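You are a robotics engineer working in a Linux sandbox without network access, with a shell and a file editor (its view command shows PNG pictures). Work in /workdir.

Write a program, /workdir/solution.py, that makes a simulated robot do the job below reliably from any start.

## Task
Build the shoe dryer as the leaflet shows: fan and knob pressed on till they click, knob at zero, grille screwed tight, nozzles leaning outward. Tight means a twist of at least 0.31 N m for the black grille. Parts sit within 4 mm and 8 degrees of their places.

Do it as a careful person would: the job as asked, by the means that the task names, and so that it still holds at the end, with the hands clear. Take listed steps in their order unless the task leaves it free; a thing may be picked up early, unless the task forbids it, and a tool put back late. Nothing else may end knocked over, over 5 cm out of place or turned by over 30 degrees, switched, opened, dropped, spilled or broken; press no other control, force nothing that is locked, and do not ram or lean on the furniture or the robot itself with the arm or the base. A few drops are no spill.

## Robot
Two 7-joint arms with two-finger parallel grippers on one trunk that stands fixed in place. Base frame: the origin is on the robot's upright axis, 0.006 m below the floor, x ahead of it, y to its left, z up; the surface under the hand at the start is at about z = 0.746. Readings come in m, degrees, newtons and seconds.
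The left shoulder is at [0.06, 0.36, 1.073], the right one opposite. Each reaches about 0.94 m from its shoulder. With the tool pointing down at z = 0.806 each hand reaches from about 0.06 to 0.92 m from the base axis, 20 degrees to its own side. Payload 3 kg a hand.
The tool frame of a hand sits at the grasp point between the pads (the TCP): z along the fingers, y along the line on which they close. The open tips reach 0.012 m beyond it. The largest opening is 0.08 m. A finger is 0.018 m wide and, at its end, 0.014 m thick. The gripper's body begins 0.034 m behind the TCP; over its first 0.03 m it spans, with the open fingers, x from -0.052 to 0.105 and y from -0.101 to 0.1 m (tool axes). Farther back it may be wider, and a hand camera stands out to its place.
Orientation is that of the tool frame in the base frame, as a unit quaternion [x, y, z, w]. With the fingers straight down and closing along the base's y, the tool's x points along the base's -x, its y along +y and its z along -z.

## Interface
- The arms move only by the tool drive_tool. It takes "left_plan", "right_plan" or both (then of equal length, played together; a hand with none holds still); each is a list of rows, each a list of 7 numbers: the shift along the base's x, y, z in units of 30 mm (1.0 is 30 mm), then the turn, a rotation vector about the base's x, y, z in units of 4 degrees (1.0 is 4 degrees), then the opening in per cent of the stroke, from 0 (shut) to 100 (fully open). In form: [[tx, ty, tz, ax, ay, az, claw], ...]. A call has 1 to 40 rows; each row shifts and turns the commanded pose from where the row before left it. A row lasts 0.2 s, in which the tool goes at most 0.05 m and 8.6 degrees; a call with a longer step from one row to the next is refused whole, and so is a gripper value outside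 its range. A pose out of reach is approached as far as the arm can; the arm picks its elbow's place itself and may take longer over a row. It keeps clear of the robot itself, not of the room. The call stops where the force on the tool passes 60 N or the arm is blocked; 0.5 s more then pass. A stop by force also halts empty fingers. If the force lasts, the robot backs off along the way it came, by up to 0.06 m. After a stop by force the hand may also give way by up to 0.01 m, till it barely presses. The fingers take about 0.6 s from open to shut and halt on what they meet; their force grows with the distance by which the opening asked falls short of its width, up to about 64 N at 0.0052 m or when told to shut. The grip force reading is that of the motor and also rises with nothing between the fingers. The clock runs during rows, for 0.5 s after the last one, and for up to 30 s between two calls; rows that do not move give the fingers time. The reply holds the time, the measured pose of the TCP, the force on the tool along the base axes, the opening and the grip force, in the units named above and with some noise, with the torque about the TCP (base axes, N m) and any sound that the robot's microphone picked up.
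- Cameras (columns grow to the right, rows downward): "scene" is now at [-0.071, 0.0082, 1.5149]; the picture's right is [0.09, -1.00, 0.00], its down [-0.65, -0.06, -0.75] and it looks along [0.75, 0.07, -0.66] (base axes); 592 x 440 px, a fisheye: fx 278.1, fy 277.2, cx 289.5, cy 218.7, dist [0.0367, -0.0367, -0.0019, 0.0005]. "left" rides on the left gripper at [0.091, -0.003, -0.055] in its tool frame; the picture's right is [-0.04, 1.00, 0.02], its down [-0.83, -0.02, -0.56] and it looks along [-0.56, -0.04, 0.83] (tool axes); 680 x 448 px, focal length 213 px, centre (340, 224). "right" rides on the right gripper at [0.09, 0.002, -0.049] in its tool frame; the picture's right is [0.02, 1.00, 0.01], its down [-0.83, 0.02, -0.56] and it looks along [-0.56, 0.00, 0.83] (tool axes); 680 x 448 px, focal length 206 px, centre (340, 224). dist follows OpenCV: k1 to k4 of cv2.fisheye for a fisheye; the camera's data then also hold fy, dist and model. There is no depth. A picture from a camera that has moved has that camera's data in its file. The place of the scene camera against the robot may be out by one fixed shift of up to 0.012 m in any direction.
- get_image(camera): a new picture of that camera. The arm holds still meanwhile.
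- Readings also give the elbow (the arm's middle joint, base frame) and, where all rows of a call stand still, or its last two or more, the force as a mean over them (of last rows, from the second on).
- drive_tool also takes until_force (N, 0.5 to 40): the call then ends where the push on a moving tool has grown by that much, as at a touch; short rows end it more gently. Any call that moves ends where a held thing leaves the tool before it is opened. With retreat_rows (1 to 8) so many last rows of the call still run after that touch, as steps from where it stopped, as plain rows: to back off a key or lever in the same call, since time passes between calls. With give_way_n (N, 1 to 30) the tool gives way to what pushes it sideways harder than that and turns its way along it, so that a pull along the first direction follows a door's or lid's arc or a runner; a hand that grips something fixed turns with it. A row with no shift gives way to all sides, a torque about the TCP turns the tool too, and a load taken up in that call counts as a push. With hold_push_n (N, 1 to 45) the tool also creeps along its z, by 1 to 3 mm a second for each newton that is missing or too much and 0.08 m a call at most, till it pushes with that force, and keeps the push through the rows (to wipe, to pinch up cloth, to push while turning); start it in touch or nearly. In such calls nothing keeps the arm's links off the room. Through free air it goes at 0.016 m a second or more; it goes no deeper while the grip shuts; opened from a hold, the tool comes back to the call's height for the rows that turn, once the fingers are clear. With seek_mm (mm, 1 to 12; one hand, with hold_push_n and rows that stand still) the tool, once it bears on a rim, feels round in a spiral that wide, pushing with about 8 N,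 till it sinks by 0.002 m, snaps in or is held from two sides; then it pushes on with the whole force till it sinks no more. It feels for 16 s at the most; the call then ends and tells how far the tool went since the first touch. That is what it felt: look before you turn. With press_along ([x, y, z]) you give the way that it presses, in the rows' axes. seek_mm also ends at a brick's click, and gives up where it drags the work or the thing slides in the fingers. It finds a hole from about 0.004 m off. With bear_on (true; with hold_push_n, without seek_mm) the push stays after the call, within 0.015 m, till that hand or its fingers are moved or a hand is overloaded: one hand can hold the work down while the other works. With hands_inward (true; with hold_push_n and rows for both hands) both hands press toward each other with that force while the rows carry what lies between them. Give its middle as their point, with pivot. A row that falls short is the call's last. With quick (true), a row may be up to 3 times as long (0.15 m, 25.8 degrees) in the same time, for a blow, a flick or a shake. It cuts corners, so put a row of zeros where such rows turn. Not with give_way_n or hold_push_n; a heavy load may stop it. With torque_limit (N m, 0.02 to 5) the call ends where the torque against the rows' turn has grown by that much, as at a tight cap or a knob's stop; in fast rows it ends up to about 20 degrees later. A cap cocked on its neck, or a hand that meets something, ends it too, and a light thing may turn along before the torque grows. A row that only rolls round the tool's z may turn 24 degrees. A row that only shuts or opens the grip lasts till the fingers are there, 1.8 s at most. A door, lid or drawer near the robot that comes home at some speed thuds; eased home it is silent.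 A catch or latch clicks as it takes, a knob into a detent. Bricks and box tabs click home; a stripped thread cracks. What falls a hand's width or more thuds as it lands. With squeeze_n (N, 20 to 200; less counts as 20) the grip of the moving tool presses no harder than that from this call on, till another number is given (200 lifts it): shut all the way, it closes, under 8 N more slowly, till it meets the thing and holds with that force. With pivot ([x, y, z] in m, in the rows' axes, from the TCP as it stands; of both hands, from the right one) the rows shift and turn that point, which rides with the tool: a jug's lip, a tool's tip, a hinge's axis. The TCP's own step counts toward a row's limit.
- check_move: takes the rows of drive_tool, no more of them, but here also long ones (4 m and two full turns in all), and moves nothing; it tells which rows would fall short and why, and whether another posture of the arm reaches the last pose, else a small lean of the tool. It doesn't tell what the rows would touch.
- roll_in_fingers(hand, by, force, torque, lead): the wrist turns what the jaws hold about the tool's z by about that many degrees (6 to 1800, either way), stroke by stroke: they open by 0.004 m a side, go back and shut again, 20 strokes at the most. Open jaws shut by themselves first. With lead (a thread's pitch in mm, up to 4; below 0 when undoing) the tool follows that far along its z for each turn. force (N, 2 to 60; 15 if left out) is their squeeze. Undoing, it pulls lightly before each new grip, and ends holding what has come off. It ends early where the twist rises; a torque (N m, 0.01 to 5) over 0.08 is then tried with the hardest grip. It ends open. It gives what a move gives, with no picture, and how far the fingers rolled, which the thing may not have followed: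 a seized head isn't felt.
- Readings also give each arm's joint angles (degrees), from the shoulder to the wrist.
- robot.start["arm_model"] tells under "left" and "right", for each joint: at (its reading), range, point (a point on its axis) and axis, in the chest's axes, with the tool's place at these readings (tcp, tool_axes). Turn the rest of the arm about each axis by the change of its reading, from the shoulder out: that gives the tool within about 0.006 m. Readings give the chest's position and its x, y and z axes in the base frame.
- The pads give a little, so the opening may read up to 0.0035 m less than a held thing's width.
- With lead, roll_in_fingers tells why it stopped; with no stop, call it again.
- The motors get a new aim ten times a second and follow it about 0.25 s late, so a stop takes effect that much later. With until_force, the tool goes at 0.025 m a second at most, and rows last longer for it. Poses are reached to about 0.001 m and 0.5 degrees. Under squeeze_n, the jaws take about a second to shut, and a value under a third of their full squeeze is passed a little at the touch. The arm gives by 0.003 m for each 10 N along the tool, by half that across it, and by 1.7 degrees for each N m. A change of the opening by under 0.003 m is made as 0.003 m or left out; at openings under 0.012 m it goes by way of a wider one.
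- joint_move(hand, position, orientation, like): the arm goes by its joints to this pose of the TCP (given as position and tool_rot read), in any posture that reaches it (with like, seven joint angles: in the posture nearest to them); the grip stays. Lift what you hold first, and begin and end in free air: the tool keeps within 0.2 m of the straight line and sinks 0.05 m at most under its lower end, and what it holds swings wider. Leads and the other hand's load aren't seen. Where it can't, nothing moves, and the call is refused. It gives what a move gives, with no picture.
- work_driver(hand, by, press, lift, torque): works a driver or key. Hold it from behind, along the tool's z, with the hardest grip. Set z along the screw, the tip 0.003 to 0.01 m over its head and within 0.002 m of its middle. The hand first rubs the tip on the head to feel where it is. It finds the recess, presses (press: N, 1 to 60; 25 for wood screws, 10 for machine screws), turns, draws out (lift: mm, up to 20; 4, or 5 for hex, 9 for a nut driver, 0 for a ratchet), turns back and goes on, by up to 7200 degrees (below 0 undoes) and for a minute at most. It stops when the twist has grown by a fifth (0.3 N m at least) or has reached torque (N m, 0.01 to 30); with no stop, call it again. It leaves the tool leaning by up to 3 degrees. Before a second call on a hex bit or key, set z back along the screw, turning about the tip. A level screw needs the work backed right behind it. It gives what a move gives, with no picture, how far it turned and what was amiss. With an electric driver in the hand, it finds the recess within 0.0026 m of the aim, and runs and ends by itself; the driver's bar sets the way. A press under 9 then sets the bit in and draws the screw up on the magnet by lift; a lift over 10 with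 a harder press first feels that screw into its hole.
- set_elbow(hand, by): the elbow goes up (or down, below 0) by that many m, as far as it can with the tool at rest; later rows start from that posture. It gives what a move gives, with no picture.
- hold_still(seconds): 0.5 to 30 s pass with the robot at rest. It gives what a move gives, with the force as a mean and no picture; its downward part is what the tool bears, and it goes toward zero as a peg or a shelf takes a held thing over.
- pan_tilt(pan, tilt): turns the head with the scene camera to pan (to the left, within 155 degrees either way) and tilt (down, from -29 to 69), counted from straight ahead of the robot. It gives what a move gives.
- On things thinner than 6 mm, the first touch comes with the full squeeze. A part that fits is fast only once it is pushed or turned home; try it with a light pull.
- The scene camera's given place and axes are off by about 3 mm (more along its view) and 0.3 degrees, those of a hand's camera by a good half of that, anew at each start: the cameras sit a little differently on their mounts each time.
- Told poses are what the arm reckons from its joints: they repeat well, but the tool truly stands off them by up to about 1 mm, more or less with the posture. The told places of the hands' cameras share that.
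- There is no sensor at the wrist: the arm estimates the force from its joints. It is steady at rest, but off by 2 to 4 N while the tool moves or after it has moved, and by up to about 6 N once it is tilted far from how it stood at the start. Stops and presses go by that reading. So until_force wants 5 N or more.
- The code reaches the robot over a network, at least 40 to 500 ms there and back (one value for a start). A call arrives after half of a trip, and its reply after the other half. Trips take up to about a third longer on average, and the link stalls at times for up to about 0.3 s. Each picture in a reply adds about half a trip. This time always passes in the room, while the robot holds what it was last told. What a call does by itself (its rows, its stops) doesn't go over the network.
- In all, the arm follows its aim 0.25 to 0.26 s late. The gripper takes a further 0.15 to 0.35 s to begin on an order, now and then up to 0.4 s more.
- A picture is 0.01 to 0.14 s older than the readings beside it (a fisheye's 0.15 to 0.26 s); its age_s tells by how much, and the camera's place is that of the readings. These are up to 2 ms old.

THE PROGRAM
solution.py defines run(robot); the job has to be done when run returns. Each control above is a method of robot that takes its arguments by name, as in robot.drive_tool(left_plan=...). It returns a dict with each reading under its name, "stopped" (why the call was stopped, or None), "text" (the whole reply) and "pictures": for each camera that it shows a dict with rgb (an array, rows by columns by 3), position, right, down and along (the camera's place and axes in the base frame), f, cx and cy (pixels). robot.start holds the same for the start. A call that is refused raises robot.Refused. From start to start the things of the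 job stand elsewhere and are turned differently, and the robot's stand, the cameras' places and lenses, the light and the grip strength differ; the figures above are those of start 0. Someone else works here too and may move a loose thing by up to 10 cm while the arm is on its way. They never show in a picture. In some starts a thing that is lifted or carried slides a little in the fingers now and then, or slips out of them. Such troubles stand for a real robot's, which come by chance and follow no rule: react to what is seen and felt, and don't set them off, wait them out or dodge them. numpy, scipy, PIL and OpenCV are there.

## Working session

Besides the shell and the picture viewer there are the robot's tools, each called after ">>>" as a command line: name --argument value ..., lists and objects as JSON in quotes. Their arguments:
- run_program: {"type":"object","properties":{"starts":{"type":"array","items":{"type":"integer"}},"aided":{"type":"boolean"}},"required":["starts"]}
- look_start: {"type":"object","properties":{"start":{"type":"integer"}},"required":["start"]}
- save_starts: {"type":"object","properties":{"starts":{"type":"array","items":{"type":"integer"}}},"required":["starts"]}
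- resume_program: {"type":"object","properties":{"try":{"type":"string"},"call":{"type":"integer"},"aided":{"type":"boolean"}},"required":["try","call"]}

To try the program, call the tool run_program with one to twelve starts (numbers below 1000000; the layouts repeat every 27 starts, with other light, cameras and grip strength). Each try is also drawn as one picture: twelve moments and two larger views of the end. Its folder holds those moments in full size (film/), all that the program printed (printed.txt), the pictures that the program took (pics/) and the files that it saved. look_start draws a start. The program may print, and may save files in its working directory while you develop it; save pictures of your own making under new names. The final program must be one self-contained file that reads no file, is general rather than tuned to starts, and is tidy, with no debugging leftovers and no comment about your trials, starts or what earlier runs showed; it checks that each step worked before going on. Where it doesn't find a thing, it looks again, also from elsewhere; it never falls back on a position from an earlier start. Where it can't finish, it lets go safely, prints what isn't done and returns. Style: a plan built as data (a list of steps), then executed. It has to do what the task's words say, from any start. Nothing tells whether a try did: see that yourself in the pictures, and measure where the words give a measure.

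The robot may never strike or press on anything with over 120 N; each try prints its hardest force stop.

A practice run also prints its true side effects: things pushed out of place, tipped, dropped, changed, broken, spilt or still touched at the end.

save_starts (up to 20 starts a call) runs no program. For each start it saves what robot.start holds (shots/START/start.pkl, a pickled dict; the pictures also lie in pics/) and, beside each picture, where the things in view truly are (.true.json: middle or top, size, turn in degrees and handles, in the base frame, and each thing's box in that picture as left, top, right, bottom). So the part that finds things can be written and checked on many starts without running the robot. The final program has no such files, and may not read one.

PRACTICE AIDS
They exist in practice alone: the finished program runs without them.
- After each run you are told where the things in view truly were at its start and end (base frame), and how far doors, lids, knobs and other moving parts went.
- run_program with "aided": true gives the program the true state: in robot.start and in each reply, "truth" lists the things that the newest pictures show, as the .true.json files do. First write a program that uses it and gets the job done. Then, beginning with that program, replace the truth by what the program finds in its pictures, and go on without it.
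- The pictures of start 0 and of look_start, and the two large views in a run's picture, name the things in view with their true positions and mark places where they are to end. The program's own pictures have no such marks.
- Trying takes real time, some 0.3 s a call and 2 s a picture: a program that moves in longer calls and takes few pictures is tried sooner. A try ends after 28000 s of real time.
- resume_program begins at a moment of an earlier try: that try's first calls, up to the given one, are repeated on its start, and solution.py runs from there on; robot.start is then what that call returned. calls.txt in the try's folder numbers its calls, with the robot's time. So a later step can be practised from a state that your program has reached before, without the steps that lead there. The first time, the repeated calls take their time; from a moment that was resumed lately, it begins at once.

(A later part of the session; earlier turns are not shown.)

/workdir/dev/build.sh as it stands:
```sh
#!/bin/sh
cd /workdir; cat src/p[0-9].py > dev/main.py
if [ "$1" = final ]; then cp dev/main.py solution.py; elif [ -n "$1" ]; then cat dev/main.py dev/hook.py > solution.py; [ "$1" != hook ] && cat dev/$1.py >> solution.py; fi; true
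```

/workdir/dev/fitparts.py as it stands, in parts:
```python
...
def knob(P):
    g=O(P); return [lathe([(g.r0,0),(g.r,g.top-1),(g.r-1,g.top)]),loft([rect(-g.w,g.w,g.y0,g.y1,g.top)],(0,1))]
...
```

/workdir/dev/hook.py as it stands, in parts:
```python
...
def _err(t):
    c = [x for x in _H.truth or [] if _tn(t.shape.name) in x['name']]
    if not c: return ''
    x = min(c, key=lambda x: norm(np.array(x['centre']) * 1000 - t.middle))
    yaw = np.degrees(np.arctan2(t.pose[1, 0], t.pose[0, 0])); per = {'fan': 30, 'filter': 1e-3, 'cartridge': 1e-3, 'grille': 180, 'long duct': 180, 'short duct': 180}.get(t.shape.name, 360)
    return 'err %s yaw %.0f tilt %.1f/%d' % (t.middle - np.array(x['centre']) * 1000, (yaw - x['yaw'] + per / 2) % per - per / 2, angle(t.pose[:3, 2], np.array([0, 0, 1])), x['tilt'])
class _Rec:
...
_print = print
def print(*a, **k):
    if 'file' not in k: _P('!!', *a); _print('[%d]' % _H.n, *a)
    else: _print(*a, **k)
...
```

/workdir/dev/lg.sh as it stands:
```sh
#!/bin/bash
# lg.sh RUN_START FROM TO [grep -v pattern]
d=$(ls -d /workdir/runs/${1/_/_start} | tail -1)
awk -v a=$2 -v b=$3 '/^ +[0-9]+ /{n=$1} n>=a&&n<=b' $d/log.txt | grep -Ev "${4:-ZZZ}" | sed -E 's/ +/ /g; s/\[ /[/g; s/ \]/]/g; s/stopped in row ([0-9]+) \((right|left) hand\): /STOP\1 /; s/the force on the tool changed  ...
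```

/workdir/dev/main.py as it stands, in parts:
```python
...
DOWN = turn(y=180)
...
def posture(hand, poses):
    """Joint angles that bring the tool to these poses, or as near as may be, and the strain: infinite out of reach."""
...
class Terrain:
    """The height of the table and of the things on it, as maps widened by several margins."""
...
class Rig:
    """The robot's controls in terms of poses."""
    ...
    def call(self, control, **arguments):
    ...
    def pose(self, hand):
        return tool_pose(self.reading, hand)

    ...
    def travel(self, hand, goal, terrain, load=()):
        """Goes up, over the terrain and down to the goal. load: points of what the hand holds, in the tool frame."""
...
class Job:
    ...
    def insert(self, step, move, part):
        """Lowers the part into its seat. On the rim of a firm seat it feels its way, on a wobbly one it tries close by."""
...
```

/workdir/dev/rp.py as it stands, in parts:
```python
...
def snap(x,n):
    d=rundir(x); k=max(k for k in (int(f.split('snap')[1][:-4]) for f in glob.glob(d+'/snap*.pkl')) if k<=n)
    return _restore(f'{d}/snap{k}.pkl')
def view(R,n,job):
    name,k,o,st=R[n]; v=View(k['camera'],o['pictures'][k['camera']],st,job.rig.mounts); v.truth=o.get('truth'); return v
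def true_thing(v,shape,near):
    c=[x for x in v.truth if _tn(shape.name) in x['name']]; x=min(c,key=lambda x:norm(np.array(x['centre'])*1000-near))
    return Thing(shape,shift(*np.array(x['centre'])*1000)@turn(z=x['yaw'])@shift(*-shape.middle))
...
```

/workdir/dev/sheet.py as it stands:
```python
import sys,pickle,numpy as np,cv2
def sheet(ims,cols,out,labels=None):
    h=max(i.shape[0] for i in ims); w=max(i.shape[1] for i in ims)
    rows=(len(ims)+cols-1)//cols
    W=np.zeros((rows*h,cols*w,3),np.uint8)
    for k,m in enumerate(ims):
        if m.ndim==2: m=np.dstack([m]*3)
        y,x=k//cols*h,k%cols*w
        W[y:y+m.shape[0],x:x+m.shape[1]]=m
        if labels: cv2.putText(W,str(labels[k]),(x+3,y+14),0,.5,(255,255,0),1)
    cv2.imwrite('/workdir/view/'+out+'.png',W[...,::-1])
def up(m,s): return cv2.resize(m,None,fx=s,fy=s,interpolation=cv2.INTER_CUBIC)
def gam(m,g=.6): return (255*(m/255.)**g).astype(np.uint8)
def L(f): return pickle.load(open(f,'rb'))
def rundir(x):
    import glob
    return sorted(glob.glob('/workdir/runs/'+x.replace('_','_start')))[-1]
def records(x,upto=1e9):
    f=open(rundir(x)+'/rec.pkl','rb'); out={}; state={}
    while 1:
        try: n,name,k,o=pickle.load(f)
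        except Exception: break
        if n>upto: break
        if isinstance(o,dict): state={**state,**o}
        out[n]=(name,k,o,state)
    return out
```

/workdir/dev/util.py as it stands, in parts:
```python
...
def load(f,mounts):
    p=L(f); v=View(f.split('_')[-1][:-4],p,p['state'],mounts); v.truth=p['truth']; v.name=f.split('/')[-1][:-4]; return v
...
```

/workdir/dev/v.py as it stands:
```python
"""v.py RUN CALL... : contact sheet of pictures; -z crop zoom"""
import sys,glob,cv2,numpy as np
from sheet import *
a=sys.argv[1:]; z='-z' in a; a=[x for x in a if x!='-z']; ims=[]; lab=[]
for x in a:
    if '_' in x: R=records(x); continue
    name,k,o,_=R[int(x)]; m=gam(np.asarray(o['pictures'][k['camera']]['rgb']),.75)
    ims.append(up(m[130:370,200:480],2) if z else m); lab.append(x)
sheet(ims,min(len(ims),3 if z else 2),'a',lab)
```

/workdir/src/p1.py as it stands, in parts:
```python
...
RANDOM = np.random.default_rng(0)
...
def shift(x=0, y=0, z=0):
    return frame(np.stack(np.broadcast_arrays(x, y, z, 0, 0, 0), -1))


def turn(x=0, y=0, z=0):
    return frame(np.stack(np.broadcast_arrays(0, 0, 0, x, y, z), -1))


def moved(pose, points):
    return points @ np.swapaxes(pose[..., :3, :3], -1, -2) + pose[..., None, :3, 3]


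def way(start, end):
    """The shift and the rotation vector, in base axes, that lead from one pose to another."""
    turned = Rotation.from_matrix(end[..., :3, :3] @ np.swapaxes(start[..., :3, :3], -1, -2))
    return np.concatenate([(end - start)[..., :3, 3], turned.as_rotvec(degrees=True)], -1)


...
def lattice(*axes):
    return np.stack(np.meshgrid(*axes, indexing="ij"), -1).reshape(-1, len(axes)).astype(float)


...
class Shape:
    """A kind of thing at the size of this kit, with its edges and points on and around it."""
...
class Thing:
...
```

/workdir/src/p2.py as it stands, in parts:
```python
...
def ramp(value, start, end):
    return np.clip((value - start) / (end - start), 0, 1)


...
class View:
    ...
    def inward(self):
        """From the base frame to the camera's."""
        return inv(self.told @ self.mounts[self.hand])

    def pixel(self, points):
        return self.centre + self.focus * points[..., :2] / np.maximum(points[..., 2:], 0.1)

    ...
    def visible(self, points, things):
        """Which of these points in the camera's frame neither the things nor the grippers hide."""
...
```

```bash
cd /workdir/dev && grep -n -E "^(!!|==|  ROUTE)" ../runs/021_start0/log.txt | cut -c1-150 | sed -n 12,30p; W=170 ./lg.sh 021_0 240 560 | grep -E "STOP[0-9]+ (the|[^f])|thud|search" | head -20
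```

```text
388:== STEP first cartridge 0 call 275 t 451.8 cpu 42
389:  ROUTE cartridge [ 545.5 -255.8  778.5] pick left g67 lean0 insert left g67 lean0
437:== STEP second cartridge 0 call 309 t 497.7 cpu 44
438:  ROUTE long duct [723.7 -99.8 822.7] pick right g59 lean0 set_down right g59 lean0
518:  ROUTE cartridge [ 753.7 -117.8  778.2] pick right g13 lean0 insert right g13 lean0
560:== STEP first long duct 0 call 404 t 651.9 cpu 82
561:  ROUTE long duct [ 793.7 -221.9  822.7] pick right g19 lean0 insert right g19 lean0
665:!! first long duct: the part does not go in
666:== STEP first long duct 1 call 484 t 795.4 cpu 86
713:  ROUTE long duct [332.1 -18.8 895.7] pick left g19 lean0 insert left g19 lean0
726:!! first long duct: the long duct is not where it was
727:== STEP first long duct 2 call 536 t 867.7 cpu 89
743:  ROUTE long duct [636.8 -76.8 765.9] pick left g467 lean47 insert left g467 lean40
786:== STEP second long duct 0 call 578 t 935.0 cpu 95
787:!! second long duct: no hand can bring the part to its seat
788:== STEP second long duct 1 call 578 t 935.0 cpu 106
795:!! second long duct: the right arm stopped: stopped in row 8 (right hand): the arm was blocked (forearm on something outside); the commanded pose 
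796:== STEP second long duct 2 call 584 t 959.9 cpu 106
798:!! second long duct: the right arm stopped: stopped in row 1 (right hand): the arm was blocked (forearm on something outside); the commanded pose 
 428 t690 L pick/unpeg/drive 37 [-316.4 368.2 199.9] -> [647.8 -101.1 895.5] F [0.9 -2.1 4.4] Tz -0.23 w5.6 E228 stops so far: 1, the hardest at 77 N STOP4 the force on t
 495 t807 R release/lift_off/grip 1 [0. 0. 0.] -> [746.1 -79.8 954.] F [0.4 -0.5 0.1] Tz 0.08 w37.3 E96 heard: thud stops so far: 3, the hardest at 77 N
 496 t808 R release/lift_off/drive 5 [-0. -0.1 53.1] -> [745.8 -79.9 954.5] F [-0.3 0.2 -0.4] Tz 0.03 w37.3 E95 stops so far: 4, the hardest at 77 N STOP2 the arm was blo
 search long duct (array([636.8, -76.8, 765.9]), 'err [-0.2 -0.8 -0.1] yaw 0 tilt 86.0/86')
 search long duct (array([208.8, -209.8, 778.6]), 'err [-428.2 -133.8 12.6] yaw 68 tilt 89.0/86')
```

View /workdir/start0/pics/000_scene.png

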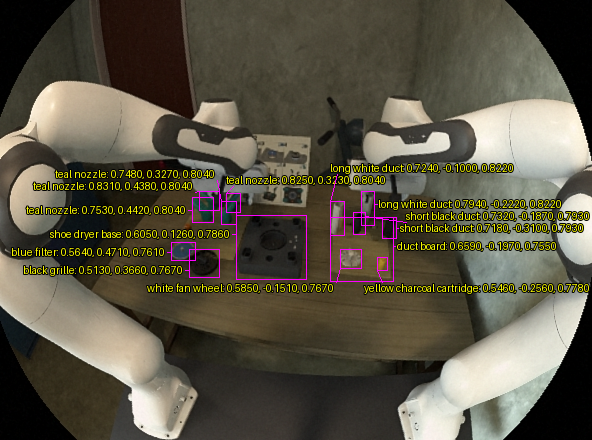

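```bash
cd /workdir/dev && cat > /tmp/a.py <<'E'
from rp import *
import json
for d in sorted(glob.glob('/workdir/runs/02[01]_*')):
    x=d.split('/')[-1].replace('start',''); j=snap(x,200)
    H=inv(j.scene.home); f=open(d+'/rec.pkl','rb'); rows=[]
    while 1:
        try: n,name,k,o=pickle.load(f)
        except Exception: break
        if isinstance(o,dict) and 'right_elbow' in o:
            rows.append((n,*np.array(o['right_elbow'])*1000,moved(H,np.array(o['right_elbow'])*1000)[0,1],*np.array(o['right_position'])*1000,o['left_elbow'][1]*1000))
    rows=np.array(rows); k=rows[:,4].argmin()
    print(x,'base',j.scene.home[:2,3].round(),'yaw %.0f'%np.degrees(np.arctan2(j.scene.home[1,0],j.scene.home[0,0])),'worst',rows[k,:8].round().astype(int),'p2 %.0f'%np.percentile(rows[:,2],2),'Lmax %.0f'%rows[:,8].max())
E
python3 - < /tmp/a.py; ls ../shots | tr '\n' ' '
```

```text
020_12 base [631.  68.] yaw 0 worst [  10 -133 -393 1334 -459  340 -310 1095] p2 -392 Lmax 475
020_19 base [682. 140.] yaw 1 worst [ 545  -88 -530 1310 -653  340 -310 1094] p2 -479 Lmax 505
020_8 base [693.   3.] yaw 9 worst [ 362  -96 -513 1316 -391  340 -310 1096] p2 -457 Lmax 418
021_0 base [605. 126.] yaw -1 worst [ 586 -122 -571 1243 -710  266 -266 1030] p2 -482 Lmax 475
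021_1 base [714.  97.] yaw -6 worst [ 328 -122 -437 1333 -615  340 -310 1091] p2 -437 Lmax 583
021_10 base [702.  73.] yaw 1 worst [  74  305 -451 1269 -520  675 -296  827] p2 -390 Lmax 454
021_13 base [638.  96.] yaw 1 worst [ 866   81 -533 1349 -623  430 -220 1117] p2 -454 Lmax 506
021_19 base [685. 142.] yaw 1 worst [ 724  344 -485 1175 -619  716 -191 1039] p2 -443 Lmax 512
021_2 base [747.  20.] yaw -11 worst [   8 -133 -388 1335 -574  340 -310 1094] p2 -387 Lmax 510
021_22 base [723.  33.] yaw 14 worst [ 716  306 -498 1238 -414  791 -236 1022] p2 -444 Lmax 517
021_24 base [662. 305.] yaw 11 worst [ 140 -119 -449 1331 -596  340 -310 1090] p2 -449 Lmax 517
021_4 base [756. -91.] yaw -14 worst [ 733 -128 -415 1335 -529  340 -310 1096] p2 -415 Lmax 525
021_5 base [734.  20.] yaw 13 worst [ 881   44 -527 1353 -372  478 -333 1100] p2 -457 Lmax 460
021_6 base [739. 124.] yaw -3 worst [1148 -105 -486 1325 -659  340 -309 1093] p2 -462 Lmax 490
021_9 base [631. 214.] yaw 1 worst [ 709  295 -541 1210 -747  450   -6  952] p2 -457 Lmax 526
0 1 10 11 12 13 14 15 16 17 18 19 2 20 21 22 23 24 25 26 27 28 29 3 30 31 4 5 54 55 6 7 8 9 
```

```bash
cd /workdir/dev && cat > /tmp/a.py <<'E'
import json,glob,numpy as np
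for s in range(27):
    T={}
    for f in glob.glob(f'/workdir/shots/{s}/pics/*.true.json'):
        t=json.load(open(f)); t=t if isinstance(t,list) else t.get('things',t)
        for x in t: T.setdefault(x['name'],x)
    b=[v for k,v in T.items() if 'base' in k][0]; c=np.array(b['centre'])*1000; yaw=(b['yaw']+45)%90-45
    bo=[round((v['yaw']+45)%90-45) for k,v in T.items() if 'board' in k or 'leaf' in k]
    a=np.radians(np.mean(bo) if bo else yaw); rel=lambda x,y: -np.sin(a)*(x-c[0])+np.cos(a)*(y-c[1])
    print(s,c[:2].round(),round(yaw),bo,'park %.0f side %.0f'%(rel(-110,-480),rel(80,-535)),end=' | ' if s%2==0 else '\n')
E
python3 - < /tmp/a.py
```

```text
0 [605. 126.] -1 [-5] park -666 side -704 | 1 [712.  96.] -6 [-6] park -659 side -694
2 [743.  20.] -11 [-12] park -666 side -681 | 3 [670. 129.] -3 [-13] park -769 side -780
4 [749. -88.] -14 [-8] park -508 side -536 | 5 [736.  21.] 13 [13] park -298 side -394
6 [735. 123.] -3 [-6] park -688 side -723 | 7 [720. 126.] -1 [6] park -516 side -590
8 [688.   2.] 9 [27] park -67 side -202 | 9 [632. 213.] 1 [10] park -554 side -641
10 [702.  73.] 1 [-1] park -567 side -619 | 11 [634.   4.] -1 [-5] park -547 side -585
12 [631.  68.] 0 [-7] park -634 side -666 | 13 [635.  95.] 1 [3] park -535 side -600
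14 [660. 110.] 8 [7] park -492 side -570 | 15 [675.  61.] 5 [1] park -527 side -586
16 [674. 245.] 7 [17] park -464 side -572 | 17 [700.  27.] -8 [-8] park -615 side -643
18 [617. 132.] 4 [-3] park -649 side -694 | 19 [681. 140.] 1 [2] park -592 side -654
20 [705.  91.] 0 [0] park -571 side -626 | 21 [648.  20.] -5 [-6] park -576 side -611
22 [726.  34.] 14 [26] park -96 side -228 | 23 [659. 297.] 10 [7] park -677 side -755
24 [665. 306.] 11 [9] park -655 side -739 | 25 [646. 284.] 9 [10] park -621 side -708
26 [687.  -1.] -6 [6] park -393 side -468 | 
```

```bash
cd /workdir/dev && cat > x1.py <<'E'

def run(robot):
    rig = Rig(_Rec(robot)); h='right'
    def st(tag):
        r=rig.reading; _print(tag, r['time_s'], rig.pose(h)[:3,3], r[h+'_joint angles'], np.array(r[h+'_elbow'])*1000, 'mine', posture(h, rig.pose(h))[0])
    st('start')
    for poses in ([shift(z=30)@rig.pose(h)], [shift(x=900)@rig.pose(h)], [shift(y=450)@rig.pose(h)]):
        P=np.array([rig.aim[h],*poses]); o=robot.check_move(**rig.rows(h, way(P[:-1],P[1:]))); _print('CHECK', {k:v for k,v in o.items() if k!='pictures'})
    T=Terrain([],800); park=shift(340,-310,1090)@DOWN
    rig.travel('left', shift(340,310,1090)@DOWN, T)
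    def jm(pose, like):
        rig.call('joint_move', hand=h, position=(pose[:3,3]/1000).tolist(), orientation=Rotation.from_matrix(pose[:3,:3]).as_quat().tolist(), like=like); rig.aim[h]=rig.pose(h)
    rig.raise_elbow=lambda hand: None
    A=shift(600,50,1000)@turn(z=100)@DOWN; B=shift(480,-250,1050)@turn(z=-110)@turn(y=165)
    rig.travel(h,A,T); st('A'); rig.travel(h,park,T); st('park')
    rig.call('set_elbow',hand=h,by=0.2); st('set 0.2')
    jm(park,[10,-50,0,158,0,70,10]); st('jm in place')
    rig.travel(h,B,T); st('B'); jm(park,[10,-50,0,158,0,70,10]); st('jm park')
    rig.travel(h,A,T); st('A'); q=posture(h,A)[0]; jm(A,np.insert(q,2,0).tolist()); st('jm A'); jm(park,[10,-50,0,158,0,70,10]); st('jm park')
    rig.travel(h,B,T); st('B'); rig.travel(h,park,T); st('park')
    jm(park,[-10,-50,20,158,20,70,-10]); st('jm inward')
    rig.travel(h,B,T); st('B'); rig.travel(h,park,T); st('park')
E
./build.sh x1
```

```text
(no output)
```

>>> run_program --starts '[26]' --aided true

```text
start 26: the program ran to its end; ended at 55 s after 35 calls; force stops 0; side effects: none; picture: runs/022_start26/film.png
truly, at the start (base frame, m): shoe dryer base middle [0.687, -0.001, 0.771], turned -96.0 degrees; short black duct middle [0.709, -0.181, 0.777], turned 17.0 degrees; teal nozzle middle [0.857, 0.345, 0.781], turned -121.0 degrees; short black duct middle [0.699, -0.337, 0.777], turned 84.0 degrees; teal nozzle middle [0.702, 0.414, 0.789], turned 141.0 degrees; long white duct middle [0.806, -0.308, 0.807], turned 87.0 degrees; teal nozzle middle [0.821, 0.256, 0.789], turned -84.0 degrees; long white duct middle [0.809, -0.249, 0.807], turned -113.0 degrees; teal nozzle middle [0.752, 0.249, 0.789], turned -84.0 degrees; yellow charcoal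 cartridge middle [0.733, -0.265, 0.763], turned -117.0 degrees; yellow charcoal cartridge middle [0.556, -0.338, 0.763], turned -96.0 degrees; blue filter middle [0.564, 0.406, 0.746], turned -98.0 degrees; white fan wheel middle [0.596, -0.234, 0.751], turned -96.0 degrees; black grille middle [0.583, 0.215, 0.755], turned -111.0 degrees; orange timer knob middle [0.674, 0.278, 0.747], turned 89.0 degrees; nozzle board middle [0.705, 0.301, 0.741], turned -84.0 degrees
truly, at the end (base frame, m): shoe dryer base middle [0.687, -0.001, 0.771], turned -96.0 degrees; short black duct middle [0.709, -0.181, 0.777], turned 17.0 degrees; teal nozzle middle [0.857, 0.345, 0.781], turned -121.0 degrees; short black duct middle [0.699, -0.337, 0.777], turned 84.0 degrees; teal nozzle middle [0.702, 0.414, 0.789], turned 141.0 degrees; long white duct middle [0.806, -0.308, 0.807], turned 87.0 degrees; teal nozzle middle [0.821, 0.256, 0.789], turned -84.0 degrees; long white duct middle [0.809, -0.249, 0.807], turned -113.0 degrees; teal nozzle middle [0.752, 0.249, 0.789], turned -84.0 degrees; yellow charcoal cartridge middle [0.733, -0.265, 0.763], turned -117.0 degrees; yellow charcoal cartridge middle [0.556, -0.338, 0.763], turned -96.0 degrees; blue filter middle [0.564, 0.406, 0.746], turned -98.0 degrees; white fan wheel middle [0.596, -0.234, 0.751], turned -96.0 degrees; black grille middle [0.583, 0.215, 0.755], turned -111.0 degrees; orange timer knob middle [0.674, 0.278, 0.747], turned 89.0 degrees
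, 0.026], 'yaw': -96.0, 'tilt': 0, 'foot_top_z': [0.738, 0.765]}, {'name': 'black grille', 'centre': [0.583, 0.215, 0.755], 'size': [0.104, 0.104, 0.033], 'yaw': -111.0, 'tilt': 0, 'foot_top_z': [0.739, 0.772]}, {'name': 'orange timer knob', 'centre': [0.674, 0.278, 0.747], 'size': [0.027, 0.027, 0.017], 'yaw': 89.0, 'tilt': 0, 'foot_top_z': [0.739, 0.755]}, {'name': 'nozzle board', 'centre': [0.705, 0.301, 0.741], 'size': [0.257, 0.277, 0.021], 'yaw': -84.0, 'tilt': 0, 'foot_top_z': [0.73, 0.752]}]}
A 8.0 [599.7  50.3 999.9] [22.7, 27.4, 17.5, 92.3, -9.2, 61.9, -57.3] [ 249.  -254.  1317.1] mine [ 37.3  26.4  92.4  -0.2  61.5 -62.6]
park 14.0 [ 340.1 -310.1 1089.9] [1.6, -51.6, 7.2, 158.9, 6.1, 72.5, 4.1] [-136.9 -355.2 1332.9] mine [ 10.  -51.3 159.    0.2  72.1   9.7]
set 0.2 14.9 [ 340.2 -310.2 1090.1] [1.6, -51.7, 7.2, 158.9, 6.1, 72.5, 4.1] [-136.9 -355.2 1332.9] mine [  9.9 -51.3 159.    0.2  72.1   9.8]
jm in place 16.0 [ 340.2 -310.1 1090. ] [9.3, -51.3, 0.6, 159.0, 0.7, 72.1, 9.4] [-132.  -391.1 1335. ] mine [ 10.  -51.3 159.    0.2  72.1   9.8]
B 21.1 [ 480.2 -250.  1050.6] [-41.5, -24.3, 56.6, 134.8, 8.2, 67.4, 117.6] [  39.  -249.9 1379.9] mine [ 19.1 -12.7 134.6 -12.2  68.1 134.7]
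jm park 24.4 [ 340.  -310.1 1089.8] [9.8, -51.1, 0.4, 158.9, 0.2, 72.3, 9.8] [-132.1 -392.  1335. ] mine [ 10.2 -51.2 158.9  -0.1  72.3  10.1]
A 31.1 [ 600.4   50.1 1000.8] [30.6, 26.5, 7.9, 92.4, -4.2, 61.5, -60.2] [ 237.9 -241.1 1318.8] mine [ 37.2  26.3  92.3  -0.2  61.4 -62.5]
jm A 32.9 [599.6  49.7 999.4] [35.5, 26.3, 2.1, 92.6, -1.2, 61.2, -62.0] [ 231.9 -232.9 1320.1] mine [ 37.2  26.3  92.6  -0.2  61.2 -62.5]
jm park 35.8 [ 339.9 -310.  1089.4] [9.1, -51.1, 1.0, 158.9, 0.6, 72.2, 9.6] [-132.  -389.  1335.9] mine [ 10.3 -51.1 159.   -0.2  72.2  10.3]
B 41.0 [ 480.2 -250.2 1050.5] [-41.4, -24.4, 56.6, 134.9, 7.9, 67.2, 117.7] [  38.9 -250.1 1379.9] mine [ 19.2 -12.8 134.7 -12.6  68.  134.9]
park 45.2 [ 339.5 -309.6 1090.7] [-1.8, -52.4, 10.4, 158.9, 8.4, 72.9, 2.0] [-139.8 -339.1 1330. ] mine [ 10.3 -51.5 159.1  -0.2  72.2  10.3]
jm inward 46.2 [ 339.9 -310.1 1089.8] [-11.8, -54.1, 18.5, 158.5, 15.3, 74.4, -4.6] [-139.8 -292.1 1322.1] mine [ 10.3 -51.3 159.1  -0.3  72.1  10.6]
B 51.2 [ 479.3 -250.1 1050.1] [-55.3, -37.6, 67.1, 134.2, 22.1, 70.9, 105.6] [  26.8 -179.1 1343.1] mine [ 19.2 -12.9 134.8 -12.3  68.  134.5]
park 55.2 [ 339.8 -310.  1091.1] [-11.1, -53.7, 17.8, 158.3, 14.9, 74.7, -4.6] [-138.9 -295.1 1324. ] mine [ 10.  -51.2 158.7   0.3  72.5   9.6]
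```

```bash
cd /workdir && grep -E "check_move" -A3 runs/022_start26/log.txt | cut -c1-420 | head -14; grep -o "CHECK {.\{0,200\}" runs/022_start26/printed.txt | head -1; grep -E "joint" runs/022_start26/log.txt | head -2 | cut -c1-500
```

```text
CHECK {'stopped': None, 'text': 'every row is in reach', 'every row is in reach': '', 'truth': [{'name': 'shoe dryer base', 'centre': [0.687, -0.001, 0.771], 'size': [0.235, 0.215, 0.08], 'yaw': -96.0, 'tilt
  11 t16 R jm joint 1 [0 0 0] hand=right position=[0.34, -0.31, 1.09] orientation=[0.0, 1.0, 0.0, 6.123233995736766e-17] like=[10, -50, 0, 158, 0, 70, 10] -> [ 340.2 -310.1 1090. ] F [-1.   1.   1.2] Tz 0.12 w80.0 E3
  15 t24 R jm joint 1 [0 0 0] hand=right position=[0.34, -0.31, 1.09] orientation=[0.0, 1.0, 0.0, 6.123233995736766e-17] like=[10, -50, 0, 158, 0, 70, 10] -> [ 340.  -310.1 1089.8] F [2.6 0.8 3.2] Tz -0.02 w80.0 E3
```

```bash
cd /workdir && grep -o "CHECK {'stopped.\{0,330\}" runs/022_start26/printed.txt | tail -2
```

```text
CHECK {'stopped': None, 'text': 'right hand would fall short: row 1 (row 1: the arm is stretched; short by 0.53 m and 0.0 degrees; no clear posture reaches the last pose from here)', 'right hand would fall short': 'row 1 (row 1: the arm is stretched; short by 0.53 m and 0.0 degrees; no clear posture reaches the last pose from here)', 'truth': 
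CHECK {'stopped': None, 'text': 'right hand would fall short: row 1 (row 1: the arm would meet the other arm; short by 0.155 m and 0.0 degrees; no clear posture reaches the last pose from here)', 'right hand would fall short': 'row 1 (row 1: the arm would meet the other arm; short by 0.155 m and 0.0 degrees; no clear posture reaches the last p
```

```bash
cd /workdir/dev && for s in 5 2 10 13 6; do echo "=== $s"; awk '/^ +[0-9]+ /{n=$1} /ROUTE nozzle|^!!.*nozzle/{print n, $0} /unpeg\/(bear|lower)/{if(n-l>25)print n,"unpeg"; l=n}' ../runs/021_start$s/log.txt | sed -E 's/ +/ /g' | cut -c1-140 | head -9; done
```

```text
=== 5
543 unpeg
580 ROUTE nozzle [665.9 413.4 800.3] pick left g14 lean10 insert left g14 lean10
599 unpeg
639 ROUTE nozzle [766.7 469.6 799.8] pick left g46 lean0 insert left g46 lean0
669 !! second high nozzle: the fingers met something on the way down
722 ROUTE nozzle [766.7 469.6 799.8] pick left g46 lean0 insert left g46 lean0
749 !! second high nozzle: the fingers met something on the way down
778 ROUTE nozzle [763.6 474.1 800.1] pick left g46 lean0 insert left g46 lean0
791 unpeg
=== 2
247 ROUTE nozzle [840.5 239.7 799.1] pick left g97 lean0 set_down left g97 lean0
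361 unpeg
424 ROUTE nozzle [908.9 209.7 799. ] pick left g520 lean51 set_down left g520 lean51
495 unpeg
536 ROUTE nozzle [452.9 -73.7 790.7] pick right g65 lean0 insert right g65 lean0
552 !! first high nozzle: the nozzle is not where it was
1203 ROUTE nozzle [882.3 366.9 798.6] pick left g63 lean10 set_down left g63 lean10
1228 !! first high nozzle: the fingers met something on the way down
1270 ROUTE nozzle [882.3 366.9 798.6] pick left g63 lean10 set_down left g63 lean10
=== 10
385 unpeg
441 ROUTE nozzle [807.6 446.6 802.8] pick left g13 lean15 insert left g13 lean15
466 !! first high nozzle: the fingers met something on the way down
509 ROUTE nozzle [807.6 446.6 802.8] pick left g13 lean15 insert left g13 lean15
535 !! first high nozzle: the fingers met something on the way down
578 ROUTE nozzle [807.6 446.6 802.8] pick left g13 lean15 insert left g13 lean15
604 !! first high nozzle: the fingers met something on the way down
647 ROUTE nozzle [807.6 446.6 802.8] pick left g13 lean15 insert left g13 lean15
673 !! first high nozzle: the fingers met something on the way down
=== 13
359 unpeg
433 ROUTE nozzle [704.1 469. 800.7] pick left g16 lean0 insert left g16 lean0
458 !! first high nozzle: the fingers met something on the way down
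493 ROUTE nozzle [704.4 468.7 800.4] pick left g16 lean0 insert left g16 lean0
506 unpeg
537 !! first high nozzle: the long duct is not where it was
659 ROUTE nozzle [368. 92.5 792.1] pick right g53 lean0 insert right g53 lean0
686 ROUTE nozzle [815.4 457.5 800.3] pick left g16 lean0 insert left g16 lean0
703 !! second high nozzle: the fingers did not close on the part
=== 6
292 ROUTE nozzle [775.7 336. 805.9] pick left g16 lean0 set_down left g16 lean0
358 ROUTE nozzle [879.9 370.8 806.1] pick left g492 lean55 set_down left g492 lean55
389 unpeg
446 unpeg
483 ROUTE nozzle [459.6 -8.8 798.5] pick right g52 lean5 insert right g52 lean5
508 !! first high nozzle: the fingers met something on the way down
554 !! first high nozzle: the right arm stopped: stopped in row 7 (right hand): the force on the tool passed its limit at 85 N (the readings
597 ROUTE nozzle [459.1 -8. 798.6] pick right g52 lean5 insert right g52 lean5
618 !! first high nozzle: the fingers met something on the way down
```

```bash
cd /workdir/dev && W=175 ./lg.sh 021_10 457 466; echo; W=175 ./lg.sh 021_5 664 669; echo; W=175 ./lg.sh 021_13 454 458; echo;  W=175 ./lg.sh 021_6 504 508; python3 v.py 021_10 466 021_5 669 021_13 458 021_6 508
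```

```text
 457 t650 L approach/reach/drive 31 [154.9 581.5 31.2] -> [664. -135.4 837.6] F [1.7 -0.3 -0.3] Tz -0.05 w51.1 E6 left hand out of reach, approached as far as the arm can: row
 458 t651 L approach/lower/drive 40 [51.2 192.2 -4.1] until_force=6 -> [663.9 -135.4 837.6] F [1.7 -0.4 -0.3] Tz -0.06 w51.1 E6 left hand out of reach, approached as far as th
 459 t652 L approach/lower/drive 40 [51.2 192.2 -4.1] until_force=6 -> [664. -135.4 837.6] F [1.7 -0.4 -0.3] Tz -0.03 w51.1 E6 left hand out of reach, approached as far as the
 460 t653 L approach/lower/drive 40 [51.2 192.2 -4.1] until_force=6 -> [663.9 -135.4 837.6] F [1.7 -0.4 -0.4] Tz -0.06 w51.1 E6 left hand out of reach, approached as far as th
 461 t654 L approach/lower/drive 1 [1.3 4.8 -0.1] until_force=6 -> [663.9 -135.4 837.6] F [1.7 -0.4 -0.3] Tz -0.04 w51.1 E6 left hand out of reach, approached as far as the ar
 short 12.5
 462 t655 L approach/lower/drive 40 [51.2 192.2 -4.1] until_force=6 -> [664. -135.4 837.6] F [1.7 -0.4 -0.3] Tz -0.04 w51.1 E6 left hand out of reach, approached as far as the
 463 t656 L approach/lower/drive 40 [51.2 192.2 -4.1] until_force=6 -> [663.9 -135.4 837.6] F [1.8 -0.4 -0.3] Tz -0.04 w51.1 E6 left hand out of reach, approached as far as th
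 464 t657 L approach/lower/drive 40 [51.2 192.2 -4.1] until_force=6 -> [664. -135.4 837.6] F [1.7 -0.4 -0.4] Tz -0.05 w51.1 E6 left hand out of reach, approached as far as the
 465 t658 L approach/lower/drive 1 [1.3 4.8 -0.1] until_force=6 -> [664. -135.4 837.6] F [1.7 -0.3 -0.4] Tz -0.05 w51.1 E6 left hand out of reach, approached as far as the arm
 short 12.5
 466 img left approach/watch/look
 follow nozzle None [0. 0. 0. 0. 0. 0.] err [-1.4 0.6 0.8] yaw 1 tilt 0.0/0 
!! first high nozzle: the fingers met something on the way down
== STEP first high nozzle 1 call 466 t 657.6 cpu 50

 664 t891 L approach/lower/drive 40 [4.9 183.4 -77.6] until_force=6 -> [756.4 -41.7 1044.9] F [-0.8 -0.1 0.5] Tz 0.14 w55.6 E2 left hand out of reach, approached as far as the
 665 t892 L approach/lower/drive 34 [4.2 155.9 -65.9] until_force=6 -> [756.4 -41.7 1044.9] F [-0.8 -0.1 0.5] Tz 0.14 w55.6 E2 left hand out of reach, approached as far as the
 short 221.1
 666 t893 L approach/lower/drive 40 [4.9 183.4 -77.6] until_force=6 -> [756.4 -41.7 1044.9] F [-0.8 -0.1 0.6] Tz 0.14 w55.6 E2 left hand out of reach, approached as far as the
 667 t894 L approach/lower/drive 40 [4.9 183.4 -77.6] until_force=6 -> [756.4 -41.7 1044.9] F [-0.8 -0.1 0.5] Tz 0.14 w55.6 E2 left hand out of reach, approached as far as the
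 668 t894 L approach/lower/drive 34 [4.2 155.9 -65.9] until_force=6 -> [756.4 -41.7 1044.9] F [-0.9 -0.1 0.5] Tz 0.15 w55.6 E2 left hand out of reach, approached as far as the
 short 221.1
 669 img left approach/watch/look
 follow nozzle None [0. 0. 0. 0. 0. 0.] err [2.7 -5.4 -0.2] yaw -1 tilt 0.0/0 
!! second high nozzle: the fingers met something on the way down
== STEP second high nozzle 1 call 669 t 894.4 cpu 73

 454 t582 L approach/lower/drive 36 [16.2 178.2 -5.4] until_force=6 -> [663. -100.5 841.3] F [-0.2 0.2 -0.1] Tz 0.01 w53.4 E59 left hand out of reach, approached as far as the
 short 17.5
 455 t583 L approach/lower/drive 40 [18. 197.7 -6.] until_force=6 -> [663. -100.5 841.3] F [-0.1 0.3 -0.1] Tz 0.01 w53.4 E59 left hand out of reach, approached as far as the a
 456 t583 L approach/lower/drive 40 [18. 197.7 -6.] until_force=6 -> [663. -100.5 841.3] F [-0.2 0.2 0.] Tz 0.02 w53.4 E59 left hand out of reach, approached as far as the arm
 457 t584 L approach/lower/drive 36 [16.2 177.9 -5.4] until_force=6 -> [663. -100.4 841.3] F [-0.2 0.3 0.] Tz 0.01 w53.4 E59 left hand out of reach, approached as far as the a
 short 17.5
 458 img left approach/watch/look
 follow nozzle None [0. 0. 0. 0. 0. 0.] err [-0.9 1. -0.3] yaw -1 tilt 0.0/0 
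!! first high nozzle: the fingers met something on the way down
== STEP first high nozzle 1 call 458 t 584.2 cpu 48

 504 t659 R approach/lower/drive 40 [-167.4 -32.2 -98.8] until_force=6 -> [732.9 37.1 977.1] F [1.1 1.8 0.5] Tz -0.1 w52.7 E64 right hand out of reach, approached as far as th
 505 t660 R approach/lower/drive 23 [-96.3 -18.5 -56.8] until_force=6 -> [732.9 37.1 977.1] F [0.9 1.5 0.5] Tz -0.11 w52.7 E64 right hand out of reach, approached as far as th
 short 155.6
 506 t661 R approach/lower/drive 40 [-167.4 -32.2 -98.8] until_force=6 -> [732.9 37.1 977.1] F [1.2 1.7 0.4] Tz -0.11 w52.7 E64 right hand out of reach, approached as far as t
 507 t662 R approach/lower/drive 23 [-96.3 -18.5 -56.8] until_force=6 -> [732.9 37.1 977.1] F [1.1 1.7 0.4] Tz -0.11 w52.7 E64 right hand out of reach, approached as far as th
 short 155.6
 508 img right approach/watch/look
 follow nozzle 0.5 [0.1 0.1 -0. 0.1 -0.1 0.] err [-0.9 1. 0.6] yaw 1 tilt 0.2/0 
!! first high nozzle: the fingers met something on the way down
== STEP first high nozzle 1 call 508 t 661.8 cpu 56
```

View /workdir/view/a.png

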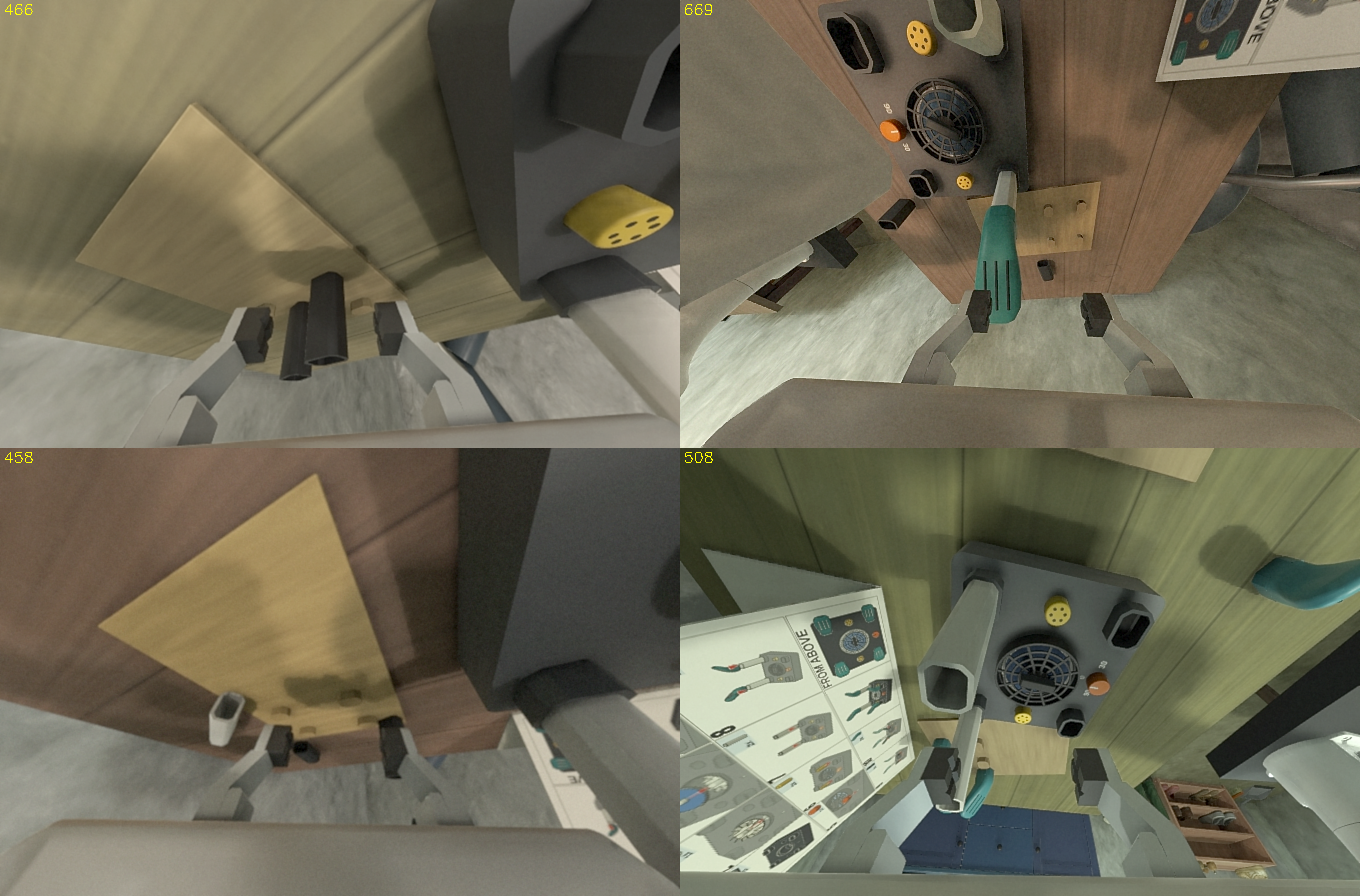

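```bash
cd /workdir/dev && awk '/== STEP knob/,/== STEP first cart/' ../runs/021_start13/log.txt | grep -E "knob|heard|img" | sed -E 's/ +/ /g' | cut -c1-130; for s in 0 10 19 2 22 4 5 6 9; do awk '/== STEP knob/,/== STEP first cart/' ../runs/021_start$s/log.txt | grep -E "(held|follow) knob" | grep -o "yaw [-0-9]*" | tr -d '\n' | sed 's/yaw//g'; echo; done
```

```text
== STEP knob 0 call 219 t 339.1 cpu 35
 ROUTE knob [627.6 394.1 760. ] pick left g161 lean0 insert left g161 lean0
 223 img left approach/watch/look
 follow knob 0.75 [ 0.5 -0.2 -0. 0. -0. 1.8] err [-0.8 0.9 -0. ] yaw 0 tilt 0.0/0 
 226 img left approach/watch/look
 follow knob 0.49 [ 0.9 0. 0.1 -0. 0.1 -0.6] err [0.1 1. 0.1] yaw -0 tilt 0.1/0 
 229 img left pick/watch/look
 held knob 0.38 0.44 [-0. -0.3 -0. 0. 0. -0. ] err [0.2 0.7 0.1] yaw -0 tilt 0.1/0
 231 img left pick/watch/look
 held knob 0.52 0.59 [ 0. 0.1 0. 0. 0. -0. ] err [ 0.4 0.7 -0.4] yaw -0 tilt 0.1/0
 234 img left insert/watch/look
 held knob 0.58 0.61 [ -0. 0.2 -0. -0. 0. -10. ] err [ 0.6 -0.3 -0.1] yaw 10 tilt 0.3/0
 236 img left insert/watch/look
 held knob 0.62 0.66 [-0.1 -0.2 -0.1 -0. -0. 0. ] err [ 0.4 -0.2 -0.1] yaw 9 tilt 0.2/0
 241 img left gauge/watch/look
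 follow knob 0.76 [-0. -0. -0. -0.1 -0.1 -0.4] err [ 0.5 0.5 -0.2] yaw 9 tilt 0.1/0 
 252 img right approach/watch/look
 follow knob 0.62 [-0. 0.1 0.8 -0.3 -0. -0.1] err [-0. 0.1 0.6] yaw 9 tilt 0.5/0 
 255 img right approach/watch/look
 follow knob 0.53 [ 0.1 -0. 0.6 -0.1 -0. 0.1] err [ 0.1 -0. 1. ] yaw 9 tilt 0.5/1 
 262 t383 R click/bear 1 [-0.2 -0.2 -4.1] -> [630.4 177.7 828.9] F [-5.8 -5.1 20.5] Tz 0.01 w0.0 E31 heard: snap
 0 -0 -0 0 -0 0 -1 -1 -1
 -1 -0 -0 -0 0 1 1 0 0
 -2 -1 -1 -1 -1 -1 -1 -2 -2 -2 -3 -3 -2 -2 -1
 4 2 2 2 2 2 2 2 2
 1 3 3 3 3 2 3 2 1 1 2 2 0 0 0
 1 0 0 0 0 -0 -0 -0 -0
 -1 -0 10 10 10 7 6 -2 -2 -2 -2 -2 -2 -1 -1
 1 -0 -0 -0 -0 -1 -2 -2 -1
 -1 -1 -1 -1 -1 -1 -1 -1 -1
```

```bash
cd /workdir/dev && ./build.sh && cat > t11.py <<'E'
from rp import *
import re
ims=[];lab=[];data=[]
for s in (13,5,0,19,22,2,4,6,9,10):
    x=f'021_{s}'; txt=open(rundir(x)+'/log.txt').read()
    calls=[(int(a),b) for a,b in re.findall(r'(\d+) img [^\n]*\n(?:\s+follow base[^\n]*\n)?\s+(held|follow) knob',txt)]
    R=records(x,max(c for c,_ in calls[:9])); job=snap(x,calls[0][0]); sh=Shape('knob',job.scene.base.shape.scale)
    for n,b in calls[:9]:
        v=view(R,n,job); t=true_thing(v,sh,v.tool[:3,3]); data.append((s,n,b,v,t))
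        if s in (13,5,22):
            g=lattice(np.arange(-16,16,.25),np.arange(16,-16,-.25),17*sh.scale); uv=v.pixel(moved(v.inward@t.pose,g)).reshape(128,128,2).transpose(1,0,2)
            m=cv2.remap(v.rgb,np.ascontiguousarray(uv,np.float32),None,cv2.INTER_LINEAR); m[::4,64]=(0,0,255); m[64,::4]=(0,0,255); ims.append(m); lab.append(f'{s} {n} {b[0]}')
sheet(ims,9,'a',lab)
pickle.dump([(s,n,b,v.light,v.inward,v.focus,v.centre,t.pose,t.shape.scale) for s,n,b,v,t in data if 0],open('/tmp/k.pkl','wb'))
E
python3 - < t11.py
```

```text
(no output)
```

View /workdir/view/a.png

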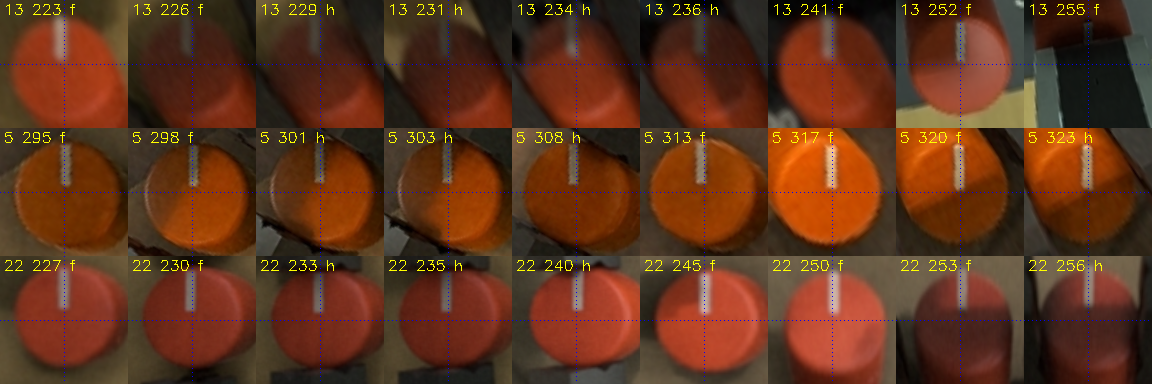

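```bash
cd /workdir/dev && cat > /tmp/b.py <<'E'
def pointer_turn(knob, view):
    """By how much the view shows the knob's pointer turned against the knob's pose; 0 where it doesn't show it."""
    across, along = np.arange(-4.5, 4.6, 0.15), np.arange(3.5, 11.1, 0.25)
    points = moved(view.inward @ knob.pose, lattice(across, along, 17) * knob.shape.scale)
    red, _, blue = cv2.remap(view.light, np.float32(view.pixel(points)).reshape(len(across), -1, 2), None, cv2.INTER_LINEAR).T
    pale = blue / (red + 0.002)
    pale -= np.median(pale, 1, keepdims=True)
    if pale.max(1).min() < 0.15 or not view.visible(points[::20], []).all():
        return None
    weights = ramp(pale / pale.max(1, keepdims=True), 0.3, 0.7)
    return -np.degrees(np.arctan(np.polyfit(along, weights @ across / weights.sum(1), 1)[0]))
last=None
for s,n,b,v,t in data:
    e=[]
    for k in range(20):
        a=RANDOM.uniform(-12,12); r=pointer_turn(Thing(t.shape,t.pose@shift(*RANDOM.normal(0,.3,3))@turn(z=a)),v)
        if r is not None: e.append(r+a)
    if s!=last: print('\n',s,end=': '); last=s
    print('%.1f±%.1f(%d)'%(np.mean(e),np.std(e),len(e)) if e else '-',end=' ')
E
cat t11.py /tmp/b.py | python3 -
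```

```text
 13: 0.9±0.6(20) 1.7±0.8(20) 0.1±1.1(20) 2.8±0.4(7) 1.1±0.9(20) 2.1±0.8(20) 1.1±0.6(20) 1.0±0.5(18) - 
 5: -0.1±0.1(20) -0.4±0.1(20) 0.4±0.1(20) 0.6±0.1(20) 0.0±0.1(20) 0.4±0.2(20) 0.1±0.3(19) 1.7±0.5(20) 0.1±0.3(20) 
 0: 0.0±0.3(20) -1.3±1.2(20) 0.1±1.1(17) -2.1±1.7(8) -0.7±1.4(15) -1.4±1.8(20) -0.9±0.5(18) -0.3±0.1(20) - 
 19: -0.5±0.3(20) 0.7±0.2(15) -0.3±0.3(14) -0.6±0.2(19) 0.3±0.1(20) 0.4±0.1(20) 0.4±0.5(19) 0.8±0.2(19) 0.7±0.4(19) 
 22: -0.3±0.3(20) -0.8±0.1(20) 0.0±0.1(20) -0.7±0.1(20) -0.8±0.1(20) 0.0±0.2(20) -0.3±0.1(20) -0.1±0.1(19) -0.8±0.3(20) 
 2: 0.5±0.2(20) 2.8±0.2(20) -0.2±0.8(19) 0.7±0.1(14) 0.3±0.7(11) -2.2±0.4(20) 1.2±0.3(20) -0.5±0.3(20) - 
 4: 3.2±0.9(20) - 10.0±4.7(9) - - - 3.2±1.8(20) -0.5±0.8(20) - 
 6: 1.0±0.1(20) 0.1±0.2(20) 0.6±0.1(20) 0.5±0.0(20) 0.8±0.1(20) -0.2±0.0(20) -1.0±0.1(20) -1.2±0.2(20) - 
 9: -1.0±0.4(20) -0.4±0.2(13) -0.8±0.4(13) -0.6±0.4(19) -0.9±0.3(19) -1.0±0.4(13) -0.1±0.4(20) -0.7±0.1(20) - 
 10: -0.5±0.4(18) - - - 1.1±0.2(6) 1.3±0.2(15) -0.0±0.4(18) 0.2±0.2(20) - 
```

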